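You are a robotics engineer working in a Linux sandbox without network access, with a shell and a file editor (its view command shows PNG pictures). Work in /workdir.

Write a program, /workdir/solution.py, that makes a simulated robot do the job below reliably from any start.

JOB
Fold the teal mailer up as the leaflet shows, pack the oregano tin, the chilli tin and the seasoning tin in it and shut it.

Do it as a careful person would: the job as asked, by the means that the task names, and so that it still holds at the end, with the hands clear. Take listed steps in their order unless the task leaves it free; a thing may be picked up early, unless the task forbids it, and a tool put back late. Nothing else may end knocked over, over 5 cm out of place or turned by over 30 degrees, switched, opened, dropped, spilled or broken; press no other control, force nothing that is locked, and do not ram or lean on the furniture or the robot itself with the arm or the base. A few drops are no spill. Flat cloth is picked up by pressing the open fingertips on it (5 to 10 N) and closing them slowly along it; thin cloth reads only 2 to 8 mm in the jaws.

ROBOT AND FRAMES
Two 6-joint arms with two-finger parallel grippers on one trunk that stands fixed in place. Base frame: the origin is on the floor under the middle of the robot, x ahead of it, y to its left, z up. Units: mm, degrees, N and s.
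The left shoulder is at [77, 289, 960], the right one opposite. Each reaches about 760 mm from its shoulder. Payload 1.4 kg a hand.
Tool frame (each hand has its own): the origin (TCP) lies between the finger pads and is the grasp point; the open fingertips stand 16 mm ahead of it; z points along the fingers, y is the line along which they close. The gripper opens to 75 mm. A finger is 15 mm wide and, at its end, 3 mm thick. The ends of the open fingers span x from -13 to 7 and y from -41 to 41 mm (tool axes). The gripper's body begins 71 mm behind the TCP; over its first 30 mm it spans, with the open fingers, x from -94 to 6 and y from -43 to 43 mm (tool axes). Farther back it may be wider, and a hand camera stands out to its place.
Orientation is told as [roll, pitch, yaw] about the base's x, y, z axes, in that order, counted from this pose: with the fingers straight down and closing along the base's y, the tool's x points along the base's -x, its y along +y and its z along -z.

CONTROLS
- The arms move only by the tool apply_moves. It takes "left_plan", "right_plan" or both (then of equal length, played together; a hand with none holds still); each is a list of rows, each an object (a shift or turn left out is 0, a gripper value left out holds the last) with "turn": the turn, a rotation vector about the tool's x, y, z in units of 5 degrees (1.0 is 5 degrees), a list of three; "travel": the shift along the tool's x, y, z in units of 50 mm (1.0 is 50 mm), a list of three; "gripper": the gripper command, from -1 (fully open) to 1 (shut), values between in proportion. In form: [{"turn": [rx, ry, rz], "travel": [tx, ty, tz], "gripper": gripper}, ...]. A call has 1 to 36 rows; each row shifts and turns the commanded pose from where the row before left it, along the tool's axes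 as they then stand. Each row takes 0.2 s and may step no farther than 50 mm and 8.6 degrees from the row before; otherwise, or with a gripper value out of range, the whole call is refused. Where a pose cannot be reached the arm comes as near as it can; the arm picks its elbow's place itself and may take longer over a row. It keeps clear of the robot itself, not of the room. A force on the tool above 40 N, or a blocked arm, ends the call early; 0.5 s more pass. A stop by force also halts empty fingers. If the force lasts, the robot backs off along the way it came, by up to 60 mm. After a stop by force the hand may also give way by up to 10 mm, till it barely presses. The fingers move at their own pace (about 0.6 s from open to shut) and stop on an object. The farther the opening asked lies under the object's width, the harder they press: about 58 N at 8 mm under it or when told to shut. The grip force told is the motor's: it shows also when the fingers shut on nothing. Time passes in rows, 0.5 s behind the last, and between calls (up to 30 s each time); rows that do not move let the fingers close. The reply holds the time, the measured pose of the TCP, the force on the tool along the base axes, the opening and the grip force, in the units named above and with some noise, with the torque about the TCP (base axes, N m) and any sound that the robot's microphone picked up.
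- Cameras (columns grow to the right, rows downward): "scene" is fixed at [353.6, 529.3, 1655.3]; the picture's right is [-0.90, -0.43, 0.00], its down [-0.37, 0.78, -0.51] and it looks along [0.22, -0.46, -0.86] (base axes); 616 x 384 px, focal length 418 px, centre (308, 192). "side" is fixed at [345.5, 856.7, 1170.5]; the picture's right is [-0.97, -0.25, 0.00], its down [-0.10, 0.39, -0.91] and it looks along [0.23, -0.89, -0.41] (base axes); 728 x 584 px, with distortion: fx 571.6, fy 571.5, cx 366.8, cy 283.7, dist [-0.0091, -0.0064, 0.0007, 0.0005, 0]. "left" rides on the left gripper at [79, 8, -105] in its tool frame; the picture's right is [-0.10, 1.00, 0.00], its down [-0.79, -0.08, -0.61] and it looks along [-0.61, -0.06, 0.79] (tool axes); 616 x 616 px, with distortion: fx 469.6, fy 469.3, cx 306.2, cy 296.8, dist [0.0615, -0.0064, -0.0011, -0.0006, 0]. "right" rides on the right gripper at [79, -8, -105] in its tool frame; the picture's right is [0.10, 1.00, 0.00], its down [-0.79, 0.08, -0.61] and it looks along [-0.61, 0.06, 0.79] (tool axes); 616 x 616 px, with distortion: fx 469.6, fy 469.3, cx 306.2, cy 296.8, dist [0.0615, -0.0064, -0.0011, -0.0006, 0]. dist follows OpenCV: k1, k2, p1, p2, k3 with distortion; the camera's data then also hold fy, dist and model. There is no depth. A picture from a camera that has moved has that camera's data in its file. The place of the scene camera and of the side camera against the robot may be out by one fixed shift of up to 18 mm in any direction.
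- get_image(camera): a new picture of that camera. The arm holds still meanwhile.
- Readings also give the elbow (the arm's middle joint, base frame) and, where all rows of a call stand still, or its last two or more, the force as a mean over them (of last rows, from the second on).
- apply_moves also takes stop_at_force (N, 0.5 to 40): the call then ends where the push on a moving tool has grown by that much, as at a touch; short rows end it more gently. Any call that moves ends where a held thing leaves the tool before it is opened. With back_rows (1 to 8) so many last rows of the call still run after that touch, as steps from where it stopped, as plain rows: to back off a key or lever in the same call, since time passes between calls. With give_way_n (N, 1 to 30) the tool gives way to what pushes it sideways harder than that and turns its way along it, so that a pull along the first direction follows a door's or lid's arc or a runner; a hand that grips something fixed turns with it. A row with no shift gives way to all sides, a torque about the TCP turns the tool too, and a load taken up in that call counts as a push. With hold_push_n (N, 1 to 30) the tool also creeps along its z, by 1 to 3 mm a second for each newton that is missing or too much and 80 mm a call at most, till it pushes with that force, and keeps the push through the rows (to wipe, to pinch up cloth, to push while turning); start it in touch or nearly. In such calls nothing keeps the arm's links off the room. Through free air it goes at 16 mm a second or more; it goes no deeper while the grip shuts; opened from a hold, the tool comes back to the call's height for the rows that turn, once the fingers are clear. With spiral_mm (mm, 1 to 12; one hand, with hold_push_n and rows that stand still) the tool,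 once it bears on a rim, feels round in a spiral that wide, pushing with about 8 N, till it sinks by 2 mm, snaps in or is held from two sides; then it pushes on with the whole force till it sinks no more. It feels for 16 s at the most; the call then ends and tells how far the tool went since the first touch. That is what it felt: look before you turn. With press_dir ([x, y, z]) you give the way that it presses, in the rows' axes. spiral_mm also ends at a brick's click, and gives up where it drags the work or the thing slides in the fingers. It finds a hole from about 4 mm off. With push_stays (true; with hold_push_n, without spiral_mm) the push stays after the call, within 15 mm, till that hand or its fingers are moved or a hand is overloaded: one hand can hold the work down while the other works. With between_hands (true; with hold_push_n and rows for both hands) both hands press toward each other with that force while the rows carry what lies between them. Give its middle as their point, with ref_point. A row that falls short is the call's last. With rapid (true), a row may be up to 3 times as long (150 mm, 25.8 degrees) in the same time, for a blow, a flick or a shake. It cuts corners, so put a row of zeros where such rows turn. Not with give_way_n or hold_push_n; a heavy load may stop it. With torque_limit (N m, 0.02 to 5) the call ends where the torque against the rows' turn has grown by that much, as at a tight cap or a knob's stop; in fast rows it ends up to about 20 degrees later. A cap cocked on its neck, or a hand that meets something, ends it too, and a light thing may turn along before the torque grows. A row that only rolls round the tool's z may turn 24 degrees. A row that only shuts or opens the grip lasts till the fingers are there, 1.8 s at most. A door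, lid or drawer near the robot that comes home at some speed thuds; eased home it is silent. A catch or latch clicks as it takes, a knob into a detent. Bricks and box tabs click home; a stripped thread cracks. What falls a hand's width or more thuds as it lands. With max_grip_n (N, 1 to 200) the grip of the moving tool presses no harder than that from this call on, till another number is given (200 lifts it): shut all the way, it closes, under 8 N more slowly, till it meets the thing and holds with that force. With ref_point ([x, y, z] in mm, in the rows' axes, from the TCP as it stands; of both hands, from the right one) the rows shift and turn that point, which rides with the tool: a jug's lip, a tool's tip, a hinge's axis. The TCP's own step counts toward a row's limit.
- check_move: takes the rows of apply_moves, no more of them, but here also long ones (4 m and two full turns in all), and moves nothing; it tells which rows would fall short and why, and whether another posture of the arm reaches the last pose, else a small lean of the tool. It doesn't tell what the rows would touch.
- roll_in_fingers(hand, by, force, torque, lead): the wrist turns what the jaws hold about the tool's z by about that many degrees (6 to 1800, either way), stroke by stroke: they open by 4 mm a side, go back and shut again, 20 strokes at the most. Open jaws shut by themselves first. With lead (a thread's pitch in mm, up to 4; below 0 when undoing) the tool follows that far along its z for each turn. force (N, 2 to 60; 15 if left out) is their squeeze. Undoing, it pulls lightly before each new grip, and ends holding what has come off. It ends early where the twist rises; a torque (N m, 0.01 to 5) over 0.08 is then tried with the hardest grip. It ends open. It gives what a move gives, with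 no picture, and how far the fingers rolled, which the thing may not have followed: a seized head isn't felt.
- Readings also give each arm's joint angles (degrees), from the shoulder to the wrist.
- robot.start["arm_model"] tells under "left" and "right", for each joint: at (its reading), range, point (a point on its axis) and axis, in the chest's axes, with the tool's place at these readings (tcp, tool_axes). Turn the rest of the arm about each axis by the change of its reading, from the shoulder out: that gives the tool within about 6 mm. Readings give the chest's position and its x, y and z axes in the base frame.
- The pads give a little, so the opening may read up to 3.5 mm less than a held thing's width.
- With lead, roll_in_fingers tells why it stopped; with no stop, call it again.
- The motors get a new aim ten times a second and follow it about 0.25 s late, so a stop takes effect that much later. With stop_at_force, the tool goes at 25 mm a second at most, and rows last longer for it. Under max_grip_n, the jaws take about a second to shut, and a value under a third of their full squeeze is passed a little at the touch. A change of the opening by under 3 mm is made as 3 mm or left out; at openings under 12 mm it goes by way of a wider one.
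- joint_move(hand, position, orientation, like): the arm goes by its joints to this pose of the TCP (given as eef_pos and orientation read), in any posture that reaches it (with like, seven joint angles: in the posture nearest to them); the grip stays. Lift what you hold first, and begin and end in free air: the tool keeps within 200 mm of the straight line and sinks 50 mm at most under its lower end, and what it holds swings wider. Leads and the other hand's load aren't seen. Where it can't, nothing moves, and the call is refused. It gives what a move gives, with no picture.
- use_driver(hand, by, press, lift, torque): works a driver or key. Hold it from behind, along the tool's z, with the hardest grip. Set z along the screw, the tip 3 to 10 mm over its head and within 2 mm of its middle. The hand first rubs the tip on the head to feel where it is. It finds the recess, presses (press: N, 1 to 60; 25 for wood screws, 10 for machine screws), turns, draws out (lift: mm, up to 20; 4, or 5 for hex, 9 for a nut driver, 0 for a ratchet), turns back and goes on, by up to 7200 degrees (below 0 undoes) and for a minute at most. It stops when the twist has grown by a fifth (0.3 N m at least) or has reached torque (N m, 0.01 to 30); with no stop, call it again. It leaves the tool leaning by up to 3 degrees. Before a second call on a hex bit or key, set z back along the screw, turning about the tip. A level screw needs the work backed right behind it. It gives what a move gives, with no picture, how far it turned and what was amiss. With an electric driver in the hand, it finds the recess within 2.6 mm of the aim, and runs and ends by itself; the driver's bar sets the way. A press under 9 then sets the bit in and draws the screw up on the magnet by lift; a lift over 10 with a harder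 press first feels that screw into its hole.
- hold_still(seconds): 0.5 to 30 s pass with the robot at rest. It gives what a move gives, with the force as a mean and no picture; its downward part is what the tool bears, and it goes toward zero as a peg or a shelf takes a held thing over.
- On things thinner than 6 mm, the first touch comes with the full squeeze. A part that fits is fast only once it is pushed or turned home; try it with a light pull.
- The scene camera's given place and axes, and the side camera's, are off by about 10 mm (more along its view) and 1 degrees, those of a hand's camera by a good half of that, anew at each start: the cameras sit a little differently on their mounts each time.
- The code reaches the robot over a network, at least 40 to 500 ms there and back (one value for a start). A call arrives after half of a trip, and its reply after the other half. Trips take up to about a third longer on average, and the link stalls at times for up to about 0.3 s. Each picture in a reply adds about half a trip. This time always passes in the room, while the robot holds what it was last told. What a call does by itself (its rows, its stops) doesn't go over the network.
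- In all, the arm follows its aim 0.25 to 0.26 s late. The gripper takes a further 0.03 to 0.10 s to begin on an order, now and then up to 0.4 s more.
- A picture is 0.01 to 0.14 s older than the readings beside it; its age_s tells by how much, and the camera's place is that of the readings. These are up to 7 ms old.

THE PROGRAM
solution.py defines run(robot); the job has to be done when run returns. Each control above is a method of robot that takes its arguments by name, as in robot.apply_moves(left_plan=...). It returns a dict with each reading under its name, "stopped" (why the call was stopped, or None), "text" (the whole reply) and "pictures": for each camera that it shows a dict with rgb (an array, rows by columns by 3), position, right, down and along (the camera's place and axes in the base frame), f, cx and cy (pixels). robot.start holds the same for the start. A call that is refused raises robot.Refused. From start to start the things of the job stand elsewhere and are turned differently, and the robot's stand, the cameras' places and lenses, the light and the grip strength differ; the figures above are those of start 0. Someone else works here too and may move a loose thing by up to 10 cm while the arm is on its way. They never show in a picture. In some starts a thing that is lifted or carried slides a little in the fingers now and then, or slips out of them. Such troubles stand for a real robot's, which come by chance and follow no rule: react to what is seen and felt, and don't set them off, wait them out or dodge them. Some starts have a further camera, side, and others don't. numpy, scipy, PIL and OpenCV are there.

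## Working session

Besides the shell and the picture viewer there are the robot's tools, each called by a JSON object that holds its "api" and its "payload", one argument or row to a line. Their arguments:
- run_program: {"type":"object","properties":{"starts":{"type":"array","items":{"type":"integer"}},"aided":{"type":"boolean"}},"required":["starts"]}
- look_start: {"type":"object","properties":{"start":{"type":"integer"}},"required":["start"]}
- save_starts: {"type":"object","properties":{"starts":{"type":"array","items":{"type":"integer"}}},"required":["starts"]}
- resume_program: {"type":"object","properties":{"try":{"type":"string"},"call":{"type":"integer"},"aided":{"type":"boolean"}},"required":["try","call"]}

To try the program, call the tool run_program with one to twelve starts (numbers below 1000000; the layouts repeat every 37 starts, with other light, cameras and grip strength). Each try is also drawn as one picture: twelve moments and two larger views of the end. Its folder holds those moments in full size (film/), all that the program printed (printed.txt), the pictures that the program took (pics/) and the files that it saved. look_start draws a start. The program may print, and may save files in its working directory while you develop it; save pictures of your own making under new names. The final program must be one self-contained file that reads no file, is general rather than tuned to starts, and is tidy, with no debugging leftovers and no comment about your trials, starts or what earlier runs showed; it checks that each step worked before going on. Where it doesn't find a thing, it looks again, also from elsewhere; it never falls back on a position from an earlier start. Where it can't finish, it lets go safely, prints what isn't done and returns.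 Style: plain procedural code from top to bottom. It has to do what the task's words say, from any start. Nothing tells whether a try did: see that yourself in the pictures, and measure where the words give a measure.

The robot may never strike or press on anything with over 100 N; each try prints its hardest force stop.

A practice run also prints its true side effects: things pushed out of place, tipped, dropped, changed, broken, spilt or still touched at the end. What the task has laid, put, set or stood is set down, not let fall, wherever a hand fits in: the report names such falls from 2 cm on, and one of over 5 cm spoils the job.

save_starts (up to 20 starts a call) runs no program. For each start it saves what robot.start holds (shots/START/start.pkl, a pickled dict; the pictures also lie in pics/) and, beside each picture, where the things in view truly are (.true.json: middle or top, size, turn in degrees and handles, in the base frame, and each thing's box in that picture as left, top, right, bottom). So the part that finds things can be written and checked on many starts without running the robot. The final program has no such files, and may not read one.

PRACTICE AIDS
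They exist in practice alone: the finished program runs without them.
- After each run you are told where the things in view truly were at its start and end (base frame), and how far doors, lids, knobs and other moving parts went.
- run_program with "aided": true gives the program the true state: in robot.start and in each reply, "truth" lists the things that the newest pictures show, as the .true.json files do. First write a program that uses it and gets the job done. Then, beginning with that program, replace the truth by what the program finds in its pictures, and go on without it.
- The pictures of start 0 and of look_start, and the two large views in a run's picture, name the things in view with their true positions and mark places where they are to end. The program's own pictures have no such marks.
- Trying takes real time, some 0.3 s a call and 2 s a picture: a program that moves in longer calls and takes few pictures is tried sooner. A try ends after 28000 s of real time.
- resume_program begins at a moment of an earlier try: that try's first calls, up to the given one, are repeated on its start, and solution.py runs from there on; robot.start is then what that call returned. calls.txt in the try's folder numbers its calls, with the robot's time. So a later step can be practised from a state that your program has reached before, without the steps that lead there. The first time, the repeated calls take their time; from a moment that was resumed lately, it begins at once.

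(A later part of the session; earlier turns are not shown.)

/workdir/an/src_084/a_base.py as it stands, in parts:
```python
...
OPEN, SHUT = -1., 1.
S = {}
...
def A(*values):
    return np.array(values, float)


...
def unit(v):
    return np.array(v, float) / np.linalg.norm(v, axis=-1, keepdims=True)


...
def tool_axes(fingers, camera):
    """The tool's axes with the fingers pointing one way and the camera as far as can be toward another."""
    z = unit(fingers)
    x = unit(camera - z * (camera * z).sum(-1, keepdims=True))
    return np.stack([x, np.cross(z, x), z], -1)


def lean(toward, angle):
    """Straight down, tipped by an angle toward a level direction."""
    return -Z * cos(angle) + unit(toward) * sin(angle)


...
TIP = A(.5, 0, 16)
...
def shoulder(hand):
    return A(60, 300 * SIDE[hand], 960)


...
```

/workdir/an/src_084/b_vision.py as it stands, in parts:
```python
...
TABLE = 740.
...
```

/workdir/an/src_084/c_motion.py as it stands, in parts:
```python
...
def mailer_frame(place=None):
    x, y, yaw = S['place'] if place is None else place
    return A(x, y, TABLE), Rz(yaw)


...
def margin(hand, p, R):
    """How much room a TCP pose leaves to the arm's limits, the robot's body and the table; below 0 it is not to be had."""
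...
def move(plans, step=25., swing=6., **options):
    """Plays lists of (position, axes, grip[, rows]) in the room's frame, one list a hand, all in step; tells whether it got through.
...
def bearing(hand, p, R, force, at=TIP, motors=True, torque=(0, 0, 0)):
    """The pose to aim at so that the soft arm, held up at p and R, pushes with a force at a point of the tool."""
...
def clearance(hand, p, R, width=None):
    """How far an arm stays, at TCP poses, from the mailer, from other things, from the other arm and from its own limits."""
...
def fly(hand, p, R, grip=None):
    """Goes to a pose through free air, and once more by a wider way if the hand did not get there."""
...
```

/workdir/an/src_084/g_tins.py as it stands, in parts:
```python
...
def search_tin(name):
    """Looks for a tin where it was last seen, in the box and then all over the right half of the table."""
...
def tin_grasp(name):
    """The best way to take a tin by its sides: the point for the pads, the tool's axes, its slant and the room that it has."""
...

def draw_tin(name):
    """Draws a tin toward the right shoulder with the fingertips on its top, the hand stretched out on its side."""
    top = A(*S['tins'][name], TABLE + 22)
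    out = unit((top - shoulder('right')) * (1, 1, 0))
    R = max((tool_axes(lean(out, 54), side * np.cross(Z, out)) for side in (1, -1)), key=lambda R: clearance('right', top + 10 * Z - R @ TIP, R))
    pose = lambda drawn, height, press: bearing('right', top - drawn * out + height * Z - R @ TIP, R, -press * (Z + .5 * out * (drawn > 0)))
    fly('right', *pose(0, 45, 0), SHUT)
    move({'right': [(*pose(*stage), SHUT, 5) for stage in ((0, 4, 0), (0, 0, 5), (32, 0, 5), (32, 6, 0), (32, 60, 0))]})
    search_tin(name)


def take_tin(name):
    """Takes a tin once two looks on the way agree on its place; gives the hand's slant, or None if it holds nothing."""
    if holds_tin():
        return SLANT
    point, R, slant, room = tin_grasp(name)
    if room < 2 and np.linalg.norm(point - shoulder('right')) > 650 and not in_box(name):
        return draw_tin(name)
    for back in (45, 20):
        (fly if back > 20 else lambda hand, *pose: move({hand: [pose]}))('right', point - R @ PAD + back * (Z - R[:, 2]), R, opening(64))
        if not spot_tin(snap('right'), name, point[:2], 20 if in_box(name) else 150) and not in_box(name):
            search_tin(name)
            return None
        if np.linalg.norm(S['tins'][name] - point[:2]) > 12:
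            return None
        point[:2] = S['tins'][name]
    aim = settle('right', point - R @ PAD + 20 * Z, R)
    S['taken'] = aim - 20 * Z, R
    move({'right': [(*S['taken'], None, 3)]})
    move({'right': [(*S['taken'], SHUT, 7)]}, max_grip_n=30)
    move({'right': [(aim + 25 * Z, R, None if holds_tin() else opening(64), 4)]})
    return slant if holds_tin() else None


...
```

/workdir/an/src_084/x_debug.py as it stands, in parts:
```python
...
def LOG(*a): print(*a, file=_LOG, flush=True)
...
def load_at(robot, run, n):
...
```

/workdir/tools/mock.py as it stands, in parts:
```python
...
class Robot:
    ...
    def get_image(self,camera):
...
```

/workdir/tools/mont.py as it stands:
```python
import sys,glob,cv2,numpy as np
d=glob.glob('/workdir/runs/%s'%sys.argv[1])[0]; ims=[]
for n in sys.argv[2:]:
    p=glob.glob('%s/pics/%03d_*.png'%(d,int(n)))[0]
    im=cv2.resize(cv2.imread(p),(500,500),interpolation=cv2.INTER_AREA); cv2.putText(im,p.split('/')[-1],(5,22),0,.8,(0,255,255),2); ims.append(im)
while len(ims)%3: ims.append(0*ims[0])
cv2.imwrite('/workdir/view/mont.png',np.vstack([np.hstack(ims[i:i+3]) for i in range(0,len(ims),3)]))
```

```bash
cd /workdir; cat src/x_debug.py src/i_job.py tools/mk.sh; grep -n "=====" runs/084_start207/log.txt
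```

```text
import pickle, os, json
np.set_printoptions(precision=1, suppress=True, linewidth=220)
_LOG = open('log.txt', 'w')
DBG = {'n': 0, 'T': {}, 'pic': 0}
def LOG(*a): print(*a, file=_LOG, flush=True)
SHORT = {'front wall': 'front', 'back wall': 'back', 'lid': 'lid', 'tuck flap': 'tuck'}
for _w, _c in (('right', 'R'), ('left', 'L')):
    SHORT.update({_w + ' front ear': 'fe' + _c, _w + ' back ear': 'be' + _c, _w + ' outer wall': 'out' + _c, _w + ' wall top': 'top' + _c,
                  _w + ' inner wall': 'in' + _c, _w + ' lid wing': 'w' + _c, _w + ' wing': 'w' + _c})
def truth_line():
    T = DBG['T']; m = T.get('')
    if m is None: return ''
    return 'M%s y%.0f t%.0f ' % (np.int32(m['centre']), m['yaw'], m['tilt']) + ' '.join('%s%s%.0f' % (n, '=' if t['n'] == DBG['n'] else '~', t['now']) for n, t in sorted(T.items()) if 'now' in t and abs(t['now']) > 1.5)
class Spy:
    def __init__(self, robot):
        self.r = robot; self.start = robot.start; self.Refused = robot.Refused; self.note(robot.start)
    def note(self, r):
        for t in r.get('truth', []):
            n = t['name'].replace('teal mailer', '').strip(); DBG['T'][SHORT.get(n, n)] = dict(t, n=DBG['n'])
    def __getattr__(self, name):
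        def call(**k):
            with open('trace.pkl', 'ab') as f: pickle.dump((DBG['n'], {a: b for a, b in S.items() if a in ('aim', 'place', 'angles', 'holder', 'rest', 'tins')}), f)
            t = __import__('time').time(); r = getattr(self.r, name)(**k); DBG['wait'] = DBG.get('wait', 0) + __import__('time').time() - t
            DBG['n'] += 1; self.note(r)
            if name == 'apply_moves' and 'place' in S and not DBG.get('quiet'):
                F = mailer_frame()[1]; out = []; old = S['reply']; S['reply'] = r
                for h in HANDS:
                    if h + '_plan' in k: out.append('%s%s F%s w%.1f g%.0f' % (h[0].upper(), tip_now(h, DBG.get('at', TIP))[0], (F.T @ A(*r[h + '_force'])).round(0), r[h + '_width'], r[h + '_grasp_force']))
                S['reply'] = old
                bad = ' '.join(l for l in r['text'].split('\n') if 'reach' in l or 'stopped' in l or 'sound' in l or 'heard' in l or 'click' in l)
                LOG('#%d t%.0f' % (DBG['n'], r['time']), *out, '|', truth_line(), bad[:200])
            elif 'heard' in r['text']: LOG('#%d' % DBG['n'], name, [l for l in r['text'].split('\n') if 'heard' in l])
            return r
        return call
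def overlay(view, fit=None, k=0, text=''):
    pic, eye, axes, _ = view
    im = np.ascontiguousarray(pic['rgb'][:, :, ::-1]).copy()
    place, angles = (fit['place'], fit['angles']) if fit else (S['place'], S['angles'])
    if fit: eye, axes = fit['cameras'][k]
    o, F = mailer_frame(place)
    e = visible_edges(pic, F.T @ (eye - o), F.T @ axes, angles); off, found, hidden = find_edges(pic, e, 3)
    for uv, of, f, hd in zip(e['uv'], off, found, hidden):
        cv2.circle(im, tuple(np.int32(uv * 16)), 22, (0, 255, 0) if f and abs(of) < 1.5 else (255, 128, 0) if hd else (0, 0, 255), -1, cv2.LINE_AA, 4)
    cv2.putText(im, text, (4, im.shape[0] - 8), 0, .55, (0, 0, 0), 3); cv2.putText(im, text, (4, im.shape[0] - 8), 0, .55, (255, 255, 255), 1)
    return im
def save_state(tag):
    pickle.dump({k: v for k, v in S.items() if k not in ('robot', 'reply')}, open('state_%s.pkl' % tag, 'wb')); LOG('STATE', tag, 'call', DBG['n'])
def load_state(robot, path, n=0):
    DBG['n'] = n; begin(Spy(robot)); S.update(pickle.load(open(path, 'rb')))
    if 'pose' in vars(robot): robot.pose = dict(S['aim']); DBG['follow'] = 1
def load_at(robot, run, n):
    import glob
    folder = glob.glob('/workdir/runs/%s*' % run)[0]
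    load_state(robot, max(glob.glob(folder + '/state_*.pkl'), key=os.path.getmtime), n)
    f = open(folder + '/trace.pkl', 'rb')
    while True:
        k, small = pickle.load(f)
        if k == n: break
    S.pop('holder', 0), S.pop('rest', 0), S.update(small); save_state('loaded')
def show(*cams):
    if not DBG.get('show'): return
    for c in cams: S['robot'].get_image(camera=c)
    LOG('#%d pic' % DBG['n'], cams, truth_line())
def SEEN(views, fit, *more):
    pickle.dump({'views': [({k: a for k, a in v[0].items() if k not in ('teal', 'light', 'card', 'robot', 'rgb')}, *v[1:]) for v in views], 'jpgs': [cv2.imencode('.jpg', v[0]['rgb'][..., ::-1], [1, 97, cv2.IMWRITE_JPEG_SAMPLING_FACTOR, cv2.IMWRITE_JPEG_SAMPLING_FACTOR_444])[1] for v in views], 'place': S['place'], 'more': more,
                 'truth': {n: t['now'] for n, t in DBG['T'].items() if 'now' in t}, 'by': [f.function for f in __import__('inspect').stack()[2:6]], 'fit': fit}, open('look_%03d.pkl' % DBG['n'], 'wb'))
    for k, v in enumerate(views):
        cv2.imwrite('fit_%03d_%d.jpg' % (DBG['n'], k), overlay(v, fit, k, '#%d %d/%d' % (DBG['n'], fit['good'], fit['seen'])))
    o, F = mailer_frame()
    LOG('#%d look %d/%d m%d' % (DBG['n'], fit['good'], fit['seen'], fit.get('mismatch', 0)), np.r_[(F.T @ A(*(fit['place'] - S['place'])[:2], 0))[:2], fit['place'][2] - S['place'][2]], 'sd', fit['place doubt'],
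        ' '.join('%s=%.0f(%.1f)' % (n, fit['angles'][n], d) for n, d in fit['doubt'].items()), '|', truth_line())
def regauge():
    shift = np.mean([S['error'][h][18:20] for h in HANDS], 0)
    for h in HANDS: S['error'][h][18:20] -= shift
    S['place'][:2] -= shift
def refind(cams):
    views = [snap(c) for c in cams]
    _, x, y, yaw = match_blank(views, S['place'][:2], 60, S['place'][2] + np.arange(-30, 31, 2), 4.)
    fit = fit_mailer(views, A(x, y, yaw), S['angles']); SEEN(views, fit); S['place'] = fit['place']
def truth_room(tray, leaflet, edge):
    n = int(2 * GRID[1] / CELL) + 1; free = np.ones((n, n), np.uint8)
    P = lambda xy: np.int32((xy - GRID[0] + GRID[1]) / CELL)
    cv2.fillPoly(free, [P(placed(A(*tray), np.array([[60, 125], [60, -125], [-60, -125], [-60, 125.]])))], 0)
    free[:, P(A(leaflet, 0))[0]:] = 0; free[P(A(0, 560))[1]:] = 0
    set_room(free == 0, CELLS[..., 0] > leaflet); S['edge'] = edge
def overview(hand='left'):
    c = placed(S['place'], A(0, 50)[None])[0]
    out = unit(np.r_[c - shoulder(hand)[:2], 0]); R = tool_axes(lean(out, 25), -out)
    fly(hand, np.r_[c, TABLE + 190], R, SHUT); refind([hand])
def truth_angles():
    names = {'fe': 'front ear ', 'be': 'back ear ', 'out': 'outer ', 'top': 'top ', 'in': 'inner ', 'w': 'wing '}
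    for n, t in DBG['T'].items():
        if 'now' in t: S['angles'][n if n in PANELS else names[n[:-1]] + n[-1]] = t['now']
def DRAW(views):
    layers = []
    for own in views.values():
        for pic, eye, axes, _ in own:
            im = top_view(pic, eye, axes, pic['rgb'][..., ::-1], *GRID, CELL, TABLE); ok = top_view(pic, eye, axes, 1 - pic['robot'], *GRID, CELL, TABLE) > .99
            im[~ok] = np.nan; layers.append(im)
    import warnings; warnings.simplefilter('ignore')
    im = np.nan_to_num(np.nanmedian(layers, 0)); im[S['room'][0] < 0] = im[S['room'][0] < 0] * .6 + A(0, 0, 100); im[S['room'][1] < 0] = im[S['room'][1] < 0] * .6 + A(100, 0, 0)
    im[:, abs(CELLS[0, :, 0] - S['edge']) < 2] = (0, 255, 0); cv2.imwrite('map.png', np.uint8(im[::-1]))
NAMES = 'bearings layout back front sideR sideL pack wingR wingL tuck shut'.split()
RESUMES = {}
def RESUME(robot):
    DBG['t'] = __import__('time').time()
    if robot.start['time'] < 5:
        begin(Spy(robot)); return 0
    load_at(robot, RESUMES['run'], RESUMES['call']); return NAMES.index(RESUMES['step'])
def STEP_DONE(k):
    import time
    LOG('OK %s #%d %.0fs wait %.0f cpu %.0f' % (NAMES[k], DBG['n'], time.time() - DBG['t'], DBG.get('wait', 0), time.process_time())); save_state(NAMES[k]); DBG['t'] = time.time()
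def SHOW_TRUTH():
    if DBG['T']: print(truth_line())
def SPOIL(path):
    if DBG.get('spoil') and int(abs(S['robot'].start['left_eef_pos'][0])) % 5 < DBG.pop('spoil') and len(path) > 1:
        LOG('SPOILT'); return [{**closing_path([(70, 118, 0)])[0], 'grip': OPEN}]
    return path


# ---------------------------------------------------------------- the job

def build_right_side():
    take_hold('left', 'front', ('left', 'upright'))
    build_side('right')


def build_left_side():
    take_hold('right', 'side', ('left', 'upright'))
    build_side('left')


def square_right_wing():
    if 'holder' not in S:
        park('right')
        look_lid('left', {})
    take_hold('left', 'side', ('right', 'side'))
    square_wing('right')


def square_left_wing():
    take_hold('right', 'side', ('left', 'side'))
    square_wing('left')


def withdraw():
    """Puts back a tin that is held, lets go of the mailer and takes both hands out of the way."""
    if holds_tin():
        p, R = S['taken']
        fly('right', p + 30 * Z, R)
        move({'right': [(p, R, None, 6), (p, R, opening(64), 5), (p + 40 * Z, R, None)]})
    if 'holder' in S:
        park(OTHER[S['holder'][0]], opening(30))
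        drop_wall() if 'rest' in S else let_go()
    for hand in sorted(HANDS, key=lambda hand: -reading(hand)[0][2]):
        park(hand, opening(30))


def find_mailer():
    """Finds the mailer and all its creases anew."""
    inspect('left', A(0, 20, 50), Rz(-S['place'][2]) @ A(.3, -.1, -1), dict.fromkeys(list(PANELS)[1:], 6.), slack=ASTRAY, distance=400.)


STEPS = (('finding the blank and the tins', get_bearings),
         ('laying the blank out', lay_out),
         ('raising the back wall', raise_back_wall),
         ('raising the front wall', raise_front_wall),
         ('rolling the right side wall over its ears', build_right_side),
         ('rolling the left side wall over its ears', build_left_side),
         ('packing the tins', pack),
         ('folding in the right wing of the lid', square_right_wing),
         ('folding in the left wing of the lid', square_left_wing),
         ('bending the tuck flap', bend_tuck),
         ('shutting the lid', shut_lid))


def run(robot):
    begin(robot)
    done, setbacks, lost = 0, 0, False
    done = RESUME(robot)
    while done < len(STEPS) and setbacks < 4:
        try:
            LOG('=====', NAMES[done])
            if lost:
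                find_mailer()
            STEPS[done][1]()
            STEP_DONE(done)
            done, lost = done + 1, False
        except (GiveUp, robot.Refused, ValueError, cv2.error) as trouble:
            print('Setback in %s: %s.' % (STEPS[done][0], trouble))
            LOG('FAILED', NAMES[done], repr(trouble), '|', truth_line())
            setbacks, lost = setbacks + 1, done > 0
            withdraw()
    if done < len(STEPS):
        print('Not done: %s.' % ', '.join(what for what, _ in STEPS[done:]))
    else:
        print('The mailer is folded, packed and shut.')
    SHOW_TRUTH()
#!/bin/bash
# debug build: mk.sh [experiment]
cd /workdir; cat src/[a-w]_*.py src/x_debug.py $1 > solution.py; python3 -m py_compile solution.py
1:===== bearings
56:===== layout
95:===== back
166:===== front
216:===== sideR
379:===== sideL
518:===== pack
650:===== wingR
708:===== wingL
763:===== tuck
775:===== shut
```

```bash
cd /workdir; cat > exp/eD.py <<'EOF'

def run(robot):
    load_at(robot, '084_start207', 413)
    name = 'oregano tin'
    for side, ln, press in ((0, 54, 5), (1, 54, 5), (0, 54, 9)):
        top = A(*S['tins'][name], TABLE + 22)
        out = unit((top - shoulder('right')) * (1, 1, 0))
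        Rs = sorted((tool_axes(lean(out, ln), s * np.cross(Z, out)) for s in (1, -1)), key=lambda R: -clearance('right', top + 10 * Z - R @ TIP, R))
        R = Rs[side]
        o, F = mailer_frame()
        LOG('--- side', side, 'cam', R[:, 0], 'top', F.T @ (top - o), 'out', F.T @ out, 'margins', [margin('right', top - R @ TIP, R) for R in Rs], [clearance('right', top + 10 * Z - R @ TIP, R) for R in Rs])
        pose = lambda drawn, height, press: bearing('right', top - drawn * out + height * Z - R @ TIP, R, -press * (Z + .5 * out * (drawn > 0)))
        fly('right', *pose(0, 45, 0), SHUT)
        for stage in ((0, 4, 0), (0, 0, press), (16, 0, press), (32, 0, press), (32, 6, 0), (32, 60, 0)):
            p, Q = pose(*stage)
            LOG('   want', stage, F.T @ (p + Q @ TIP - o))
            move({'right': [(*pose(*stage), SHUT, 4)]})
            if stage[2]: S['robot'].get_image(camera='right')
        search_tin(name)
EOF
tools/mk.sh exp/eD.py; sed -n 410,416p runs/084_start207/calls.txt | cut -c1-150
```

```text
410 1159.6 s apply_moves
411 1160.2 s get_image
412 1165.0 s apply_moves
413 1165.4 s get_image
414 1171.0 s apply_moves
415 1177.0 s apply_moves
416 1181.2 s apply_moves
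```

{"api": "resume_program", "payload": {
  "try": "084_start207",
  "call": 413,
  "aided": true
}}

```text
start 207: the program ran to its end; ended at 1241 s after 37 calls; force stops 1, the hardest at 40 N; side effects: none; picture: runs/085_start207/film.png
truly, at the start (base frame, mm): teal mailer middle [459.0, 67.0, 741.0], turned -123.0 degrees; oregano tin middle [740.0, -209.0, 753.0], turned 132.0 degrees; teal mailer inside top [462.0, 65.0, 743.0], turned -123.0 degrees; chilli tin middle [676.0, -253.0, 753.0], turned 115.0 degrees; seasoning tin middle [612.0, -298.0, 753.0], turned 129.0 degrees; teal mailer front wall middle [383.0, 116.0, 741.0], turned to 0.0 degrees (shut 90.0, open 0.0); teal mailer right front ear middle [318.0, 14.0, 741.0], turned to -0.0 degrees (shut 90.0, open 0.0); teal mailer right inner wall middle [350.0, -100.0, 741.0], turned to 0.0 degrees (shut 90.0, open 0.0); teal mailer right wall top middle [369.0, -71.0, 741.0], turned to 0.0 degrees (shut 90.0, open 0.0); teal mailer right outer wall middle [388.0, -42.0, 741.0], turned to -0.0 degrees (shut 90.0, open 0.0); teal mailer right back ear middle [468.0, -83.0, 741.0], turned to 0.0 degrees (shut 90.0, open 0.0); teal mailer left front ear middle [451.0, 217.0, 741.0], turned to -0.0 degrees (shut 90.0, open 0.0); teal mailer right lid wing middle [550.0, -124.0, 741.0], turned to 0.0 degrees (shut 90.0, open 0.0); teal mailer left outer wall middle [530.0, 176.0, 741.0], turned to -0.0 degrees (shut 90.0, open 0.0); teal mailer back wall middle [535.0, 17.0, 741.0], turned to -0.0 degrees (shut 90.0, open 0.0); teal mailer left wall top middle [549.0, 205.0, 741.0], turned to 0.0 degrees (shut 90.0, open 0.0)
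truly, at the end (base frame, mm): teal mailer middle [461.0, 39.0, 741.0], turned -87.0 degrees; oregano tin middle [744.0, -207.0, 753.0], turned 132.0 degrees; teal mailer inside top [465.0, 40.0, 743.0], turned -87.0 degrees; chilli tin middle [670.0, -256.0, 753.0], turned 114.0 degrees; seasoning tin middle [611.0, -298.0, 753.0], turned 129.0 degrees; narrow packing tray middle [676.0, -253.0, 745.0], turned 125.0 degrees; teal mailer right lid wing middle [530.0, -67.0, 863.0], turned to 1.3 degrees (shut 90.0, open 0.0); teal mailer right wall top middle [467.0, -56.0, 805.0], turned to 81.1 degrees (shut 90.0, open 0.0); teal mailer right back ear middle [500.0, -54.0, 772.0], turned to 89.5 degrees (shut 90.0, open 0.0); teal mailer tuck flap middle [527.0, 43.0, 947.0], turned to 0.8 degrees (shut 90.0, open 0.0); teal mailer right outer wall middle [467.0, -59.0, 773.0], turned to 89.6 degrees (shut 90.0, open 0.0); teal mailer right inner wall middle [467.0, -52.0, 775.0], turned to 98.2 degrees (shut 90.0, open 0.0); teal mailer lid middle [524.0, 43.0, 862.0], turned to -2.1 degrees (shut 90.0, open 0.0); teal mailer right front ear middle [434.0, -57.0, 772.0], turned to 89.5 degrees (shut 90.0, open 0.0); teal mailer back wall middle [521.0, 43.0, 773.0], turned to 89.3 degrees (shut 90.0, open 0.0); teal mailer left lid wing middle [515.0, 153.0, 863.0], turned to 4.7 degrees (shut 90.0, open 0.0)
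truly, parts that move: teal mailer front wall turns from 90 (shut) to 0 (open) degrees: 0 at the start, -0.1 to 144.9 on the way, 90 at the end; teal mailer right front ear turns from 90 (shut) to 0 (open) degrees: -0 at the start, -23.8 to 149.5 on the way, 89.5 at the end; teal mailer right inner wall turns from 90 (shut) to 0 (open) degrees: 0 at the start, 0 to 110.7 on the way, 98.2 at the end; teal mailer right wall top turns from 90 (shut) to 0 (open) degrees: 0 at the start, 0 to 98.2 on the way, 81.1 at the end; teal mailer right outer wall turns from 90 (shut) to 0 (open) degrees: -0 at the start, -0 to 90.4 on the way, 89.6 at the end; teal mailer right back ear turns from 90 (shut) to 0 (open) degrees: 0 at the start, -10 to 143.3 on the way, 89.5 at the end; teal mailer left front ear turns from 90 (shut) to 0 (open) degrees: -0 at the start, -23.8 to 171.4 on the way, 89.5 at the end; teal mailer right lid wing turns from 90 (shut) to 0 (open) degrees: 0 at the start, 0 to 1.5 on the way, 1.3 at the end
```

```bash
cd /workdir; cut -d'|' -f1 runs/085_start207/log.txt | sed 's/  */ /g' | cut -c1-200; grep -o "stopped.*" runs/085_start207/log.txt; ls runs/085_start207/pics/*.png
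```

```text
STATE loaded call 413
--- side 0 cam [-0.1 1. 0. ] top [261.3 265.7 22. ] out [-0.1 1. 0. ] margins [np.float64(26.862636424076243), np.float64(26.91042351346323)] [np.float64(5.175570504584925), np.float64(5.1755705045849
#414 t1170 R[253.6 263. 65. ] F[ -1. -13. 3.] w0.0 g43 
 want (0, 4, 0) [261.3 265.7 26. ]
#415 t1172 R[253.9 263.3 24.8] F[ 1. -2. 0.] w0.0 g43 
 want (0, 0, 5) [263.5 231.3 -35.8]
#416 t1174 R[255.5 261.5 18.3] F[-0. 1. 6.] w0.0 g43 
 want (16, 0, 5) [263.5 203.2 -47.4]
#418 t1177 R[255.1 248.3 18.6] F[-1. 8. 3.] w0.0 g43 
 want (32, 0, 5) [264.6 187.3 -45.4]
#420 t1179 R[257.3 226.4 7.8] F[-0. 4. 4.] w0.0 g43 
 want (32, 6, 0) [263.8 233.8 28. ]
#422 t1182 R[258.3 228.3 14.6] F[-1. -5. 0.] w0.0 g43 
 want (32, 60, 0) [263.8 233.8 82. ]
#423 t1184 R[257.8 231.9 73.2] F[-0. 2. -2.] w0.0 g44 
#424 t1187 R[285.6 171.9 211.4] F[ -2. -12. -2.] w0.0 g43 
#425 tin oregano tin [ 734. -208.] 0.75 true [741.0, -208.0, 753.0]
--- side 1 cam [ 0.1 -1. -0. ] top [261.3 265.7 22. ] out [-0.1 1. 0. ] margins [np.float64(26.862636424076243), np.float64(26.91042351346323)] [np.float64(5.175570504584925), np.float64(5.17557050458
 fly right size 45 lack 0 ends [35.2 40.2] ['run', '<module>', '_run_code']
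#426 t1194 R[304.2 216. 166. ] F[ 2. 12. 2.] w0.0 g43 
#427 t1198 R[256.5 264.1 63.9] F[ 3. -12. 3.] w0.0 g43 
 want (0, 4, 0) [261.3 265.7 26. ]
#428 t1200 R[257.4 262.5 23. ] F[ 1. -4. 1.] w0.0 g43 
 want (0, 0, 5) [264.5 231.4 -35.8]
#429 t1202 R[257.6 261.1 18.2] F[-0. 0. 7.] w0.0 g43 
 want (16, 0, 5) [268.9 203.7 -47.4]
#431 t1205 R[261.7 249.3 18.6] F[-1. 6. 2.] w0.0 g43 
 want (32, 0, 5) [270.2 187.7 -45.4]
#433 t1207 R[262.7 223.3 1.4] F[-0. 4. 3.] w0.0 g43 
 want (32, 6, 0) [263.8 233.8 28. ]
#435 t1210 R[263. 229.5 15.2] F[-1. 8. -4.] w0.0 g43 
 want (32, 60, 0) [263.8 233.8 82. ]
#436 t1212 R[262.5 232.6 73.8] F[-1. 4. -4.] w0.0 g42 
#437 t1215 R[243.8 140.3 196.7] F[ 1. -1. -3.] w0.0 g44 
#438 tin oregano tin [ 734. -207.] 0.73 true [742.0, -208.0, 753.0]
--- side 0 cam [-0.1 1. 0. ] top [260.3 265.8 22. ] out [-0.1 1. 0. ] margins [np.float64(26.795314949069507), np.float64(26.84371753663592)] [np.float64(5.175570504584925), np.float64(5.1755705045849
#439 t1223 R[255. 265.2 67.5] F[-1. 10. -2.] w0.0 g43 
 want (0, 4, 0) [260.3 265.8 26. ]
#440 t1225 R[255.2 262.6 24. ] F[ 0. -2. 2.] w0.0 g43 
 want (0, 0, 9) [264.3 199. -78.1]
#441 t1227 R[255.4 260.1 16.4] F[0. 3. 8.] w0.0 g43 
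 want (16, 0, 9) [263.4 158.7 -95.7]
#443 t1230 R[253.5 243. 14.7] F[-0. 7. 8.] w0.0 g43 
 want (32, 0, 9) [264.5 143. -92.3]
#445 t1232 R[253.7 235.1 15.6] F[ 0. 1. -0.] w0.0 g43 
 want (32, 6, 0) [262.8 233.9 28. ]
#447 t1234 R[261.3 225.4 11.3] F[ 1. 3. -1.] w0.0 g43 
 want (32, 60, 0) [262.8 233.9 82. ]
#448 t1236 R[259.7 226.8 63.4] F[ 0. 9. -4.] w0.0 g43 
#449 t1240 R[286.7 172.7 205.3] F[ -4. -14. -3.] w0.0 g44 
#450 tin oregano tin [ 737. -207.] 0.76 true [744.0, -207.0, 753.0]
stopped in row 4 (right hand): the force on the tool passed its limit at 40 N (the readings are from after the stop); the commanded pose is now the measured one
runs/085_start207/pics/467_right.png
runs/085_start207/pics/471_right.png
runs/085_start207/pics/473_right.png
runs/085_start207/pics/475_right.png
runs/085_start207/pics/479_right.png
runs/085_start207/pics/485_right.png
runs/085_start207/pics/487_right.png
runs/085_start207/pics/489_right.png
runs/085_start207/pics/493_right.png
runs/085_start207/pics/497_right.png
runs/085_start207/pics/499_right.png
runs/085_start207/pics/501_right.png
runs/085_start207/pics/505_right.png
```

```bash
cd /workdir; python3 tools/mont.py 085_start207 471 473 475 479 497 499
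```

```text
(no output)
```

View /workdir/view/mont.png

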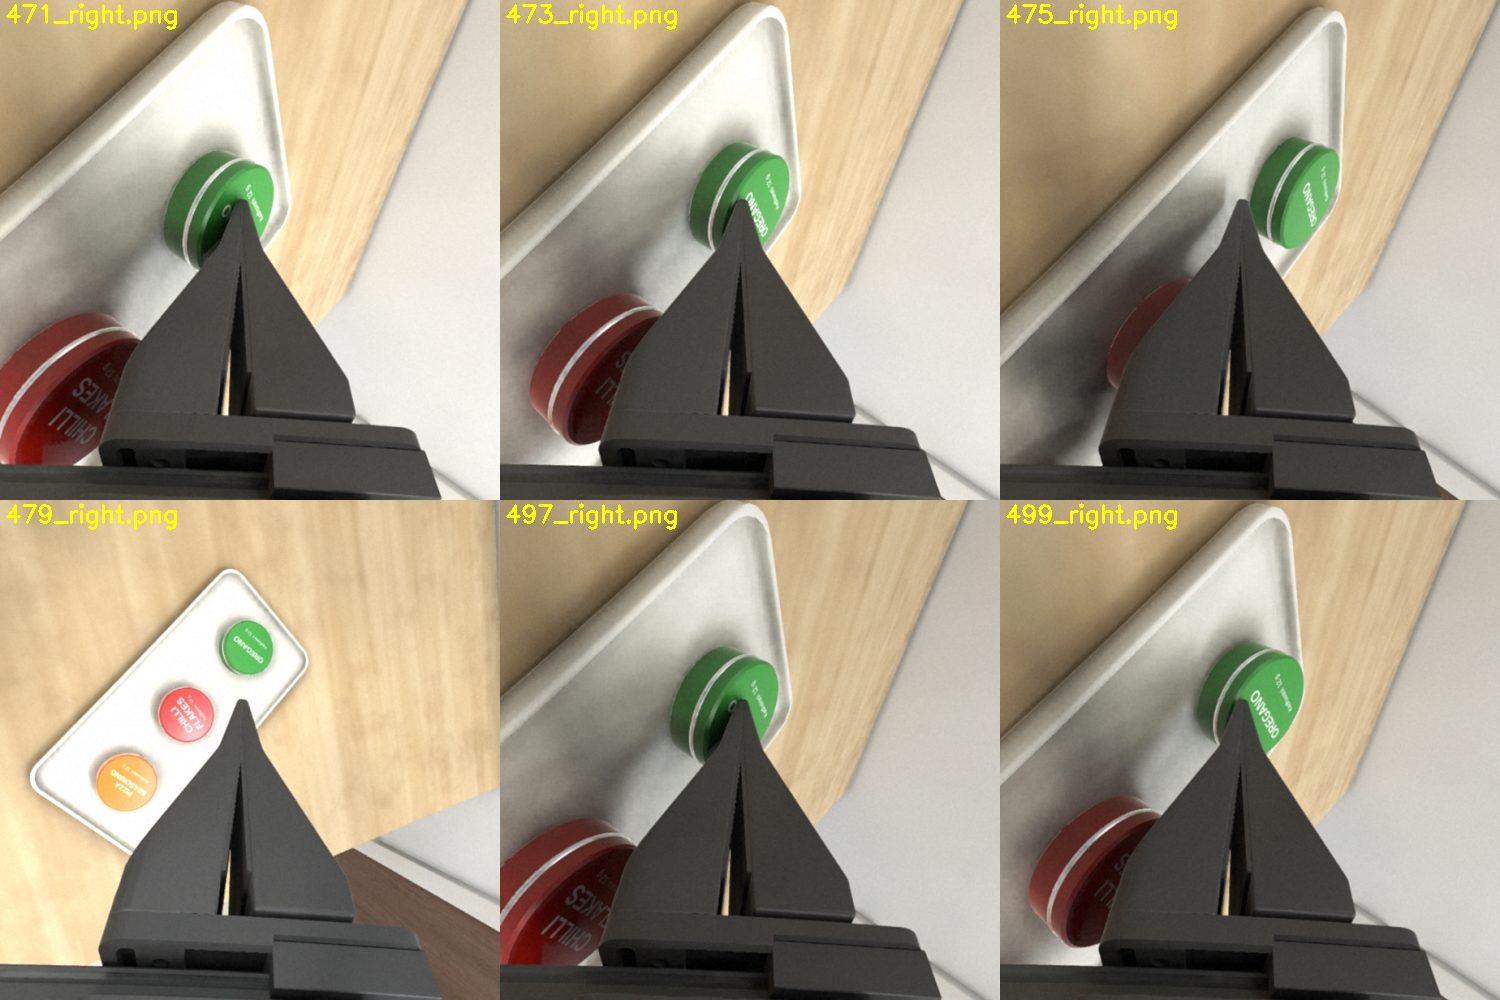

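```bash
cd /workdir; python3 - <<'EOF'
import re
p='src/g_tins.py'; s=open(p).read()
a=s.index('def draw_tin'); b=s.index('def take_tin')
s=s[:a]+'''def draw_tin(name):
    """Draws a tin toward the right shoulder, the hand stretched out on its side and the fingertips as far over its far rim as they get."""
    top = A(*S['tins'][name], TABLE + 20)
    out = unit((top - shoulder('right')) * (1, 1, 0))
    R = max((tool_axes(lean(out, 54), side * np.cross(Z, out)) for side in (1, -1)), key=lambda R: clearance('right', top + 12 * Z - R @ TIP, R))
    top = top + out * next((beyond for beyond in range(34, 0, -4) if margin('right', top + beyond * out - R @ TIP, R) > 4), 0)
    pose = lambda drawn, height, press: bearing('right', top - drawn * out + height * Z - R @ TIP, R, -press * (Z + .5 * out * (drawn > 0)))
    fly('right', *pose(0, 45, 0), SHUT)
    move({'right': [(*pose(*stage), SHUT, 5) for stage in ((0, 4, 0), (0, 0, 4), (32, 0, 4), (32, 6, 0), (32, 60, 0))]})
    search_tin(name)


'''+s[b:]
open(p,'w').write(s)
EOF
cat > exp/eD.py <<'EOF'

def run(robot):
    load_at(robot, '084_start207', 413)
    name = 'oregano tin'
    draw_tin(name)
    tin_grasp(name)
    draw_tin(name)
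    tin_grasp(name)
EOF
tools/mk.sh exp/eD.py
```

```text
(no output)
```

{"api": "resume_program", "payload": {
  "try": "084_start207",
  "call": 413,
  "aided": true
}}

```text
start 207: the program ran to its end; ended at 1195 s after 8 calls; force stops 0; side effects: none; picture: runs/086_start207/film.png
truly, at the start (base frame, mm): teal mailer middle [459.0, 67.0, 741.0], turned -123.0 degrees; oregano tin middle [740.0, -209.0, 753.0], turned 132.0 degrees; teal mailer inside top [462.0, 65.0, 743.0], turned -123.0 degrees; chilli tin middle [676.0, -253.0, 753.0], turned 115.0 degrees; seasoning tin middle [612.0, -298.0, 753.0], turned 129.0 degrees; teal mailer front wall middle [383.0, 116.0, 741.0], turned to 0.0 degrees (shut 90.0, open 0.0); teal mailer right front ear middle [318.0, 14.0, 741.0], turned to -0.0 degrees (shut 90.0, open 0.0); teal mailer right inner wall middle [350.0, -100.0, 741.0], turned to 0.0 degrees (shut 90.0, open 0.0); teal mailer right wall top middle [369.0, -71.0, 741.0], turned to 0.0 degrees (shut 90.0, open 0.0); teal mailer right outer wall middle [388.0, -42.0, 741.0], turned to -0.0 degrees (shut 90.0, open 0.0); teal mailer right back ear middle [468.0, -83.0, 741.0], turned to 0.0 degrees (shut 90.0, open 0.0); teal mailer left front ear middle [451.0, 217.0, 741.0], turned to -0.0 degrees (shut 90.0, open 0.0); teal mailer right lid wing middle [550.0, -124.0, 741.0], turned to 0.0 degrees (shut 90.0, open 0.0); teal mailer left outer wall middle [530.0, 176.0, 741.0], turned to -0.0 degrees (shut 90.0, open 0.0); teal mailer back wall middle [535.0, 17.0, 741.0], turned to -0.0 degrees (shut 90.0, open 0.0); teal mailer left wall top middle [549.0, 205.0, 741.0], turned to 0.0 degrees (shut 90.0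, open 0.0)
truly, at the end (base frame, mm): teal mailer middle [461.0, 39.0, 741.0], turned -87.0 degrees; oregano tin middle [681.0, -214.0, 753.0], turned 131.0 degrees; teal mailer inside top [465.0, 40.0, 743.0], turned -87.0 degrees; chilli tin middle [671.0, -259.0, 753.0], turned 120.0 degrees; seasoning tin middle [612.0, -298.0, 753.0], turned 129.0 degrees; teal mailer right lid wing middle [530.0, -67.0, 863.0], turned to 1.3 degrees (shut 90.0, open 0.0); narrow packing tray middle [676.0, -253.0, 745.0], turned 125.0 degrees; teal mailer right wall top middle [467.0, -56.0, 805.0], turned to 81.1 degrees (shut 90.0, open 0.0); teal mailer tuck flap middle [527.0, 43.0, 947.0], turned to 0.8 degrees (shut 90.0, open 0.0); teal mailer right back ear middle [500.0, -54.0, 772.0], turned to 89.5 degrees (shut 90.0, open 0.0); teal mailer right inner wall middle [467.0, -52.0, 775.0], turned to 98.2 degrees (shut 90.0, open 0.0); teal mailer lid middle [524.0, 43.0, 862.0], turned to -2.1 degrees (shut 90.0, open 0.0); teal mailer back wall middle [521.0, 43.0, 773.0], turned to 89.3 degrees (shut 90.0, open 0.0); teal mailer left lid wing middle [515.0, 153.0, 863.0], turned to 4.7 degrees (shut 90.0, open 0.0); teal mailer left wall top middle [456.0, 134.0, 805.0], turned to 81.5 degrees (shut 90.0, open 0.0); teal mailer left outer wall middle [456.0, 138.0, 773.0], turned to 89.6 degrees (shut 90.0, open 0.0)
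truly, parts that move: teal mailer front wall turns from 90 (shut) to 0 (open) degrees: 0 at the start, 0 to 90 on the way, 90 at the end; teal mailer right front ear turns from 90 (shut) to 0 (open) degrees: -0 at the start, -0 to -0 on the way, -0 at the end; teal mailer right inner wall turns from 90 (shut) to 0 (open) degrees: 0 at the start, 0 to 98.2 on the way, 98.2 at the end; teal mailer right wall top turns from 90 (shut) to 0 (open) degrees: 0 at the start, 0 to 81.1 on the way, 81.1 at the end; teal mailer right outer wall turns from 90 (shut) to 0 (open) degrees: -0 at the start, -0 to 89.6 on the way, 89.6 at the end; teal mailer right back ear turns from 90 (shut) to 0 (open) degrees: 0 at the start, 0 to 89.5 on the way, 89.5 at the end; teal mailer left front ear turns from 90 (shut) to 0 (open) degrees: -0 at the start, -0 to -0 on the way, -0 at the end; teal mailer right lid wing turns from 90 (shut) to 0 (open) degrees: 0 at the start, 0 to 1.3 on the way, 1.3 at the end
```

```bash
cd /workdir; cut -d'|' -f1 runs/086_start207/log.txt | sed 's/  */ /g' | cut -c1-200; grep -o "stopped.*" runs/086_start207/log.txt
```

```text
STATE loaded call 413
#414 t1170 R[249.3 298. 63.4] F[ -0. -17. 3.] w0.0 g43 
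#415 t1176 R[254.5 265.1 68.5] F[ 0. -4. -2.] w0.0 g43 
#416 t1180 R[286. 170.9 204.9] F[ -3. -12. -3.] w0.0 g43 
#417 tin oregano tin [ 705. -212.] 0.78 true [711.0, -212.0, 753.0]
grasp oregano tin [ 705. -212. 757.] [186] [42] 9.7
#418 t1184 R[257.8 267.9 61.6] F[-0. -2. 1.] w0.0 g43 
#419 t1190 R[259.8 236.9 71.4] F[-0. 3. -2.] w0.0 g43 
#420 t1194 R[294.7 133.7 250.7] F[ 0. 6. -0.] w0.0 g43 
#421 tin oregano tin [ 675. -213.] 0.79 true [681.0, -214.0, 753.0]
grasp oregano tin [ 675. -213. 757.] [222] [42] 12.0
```

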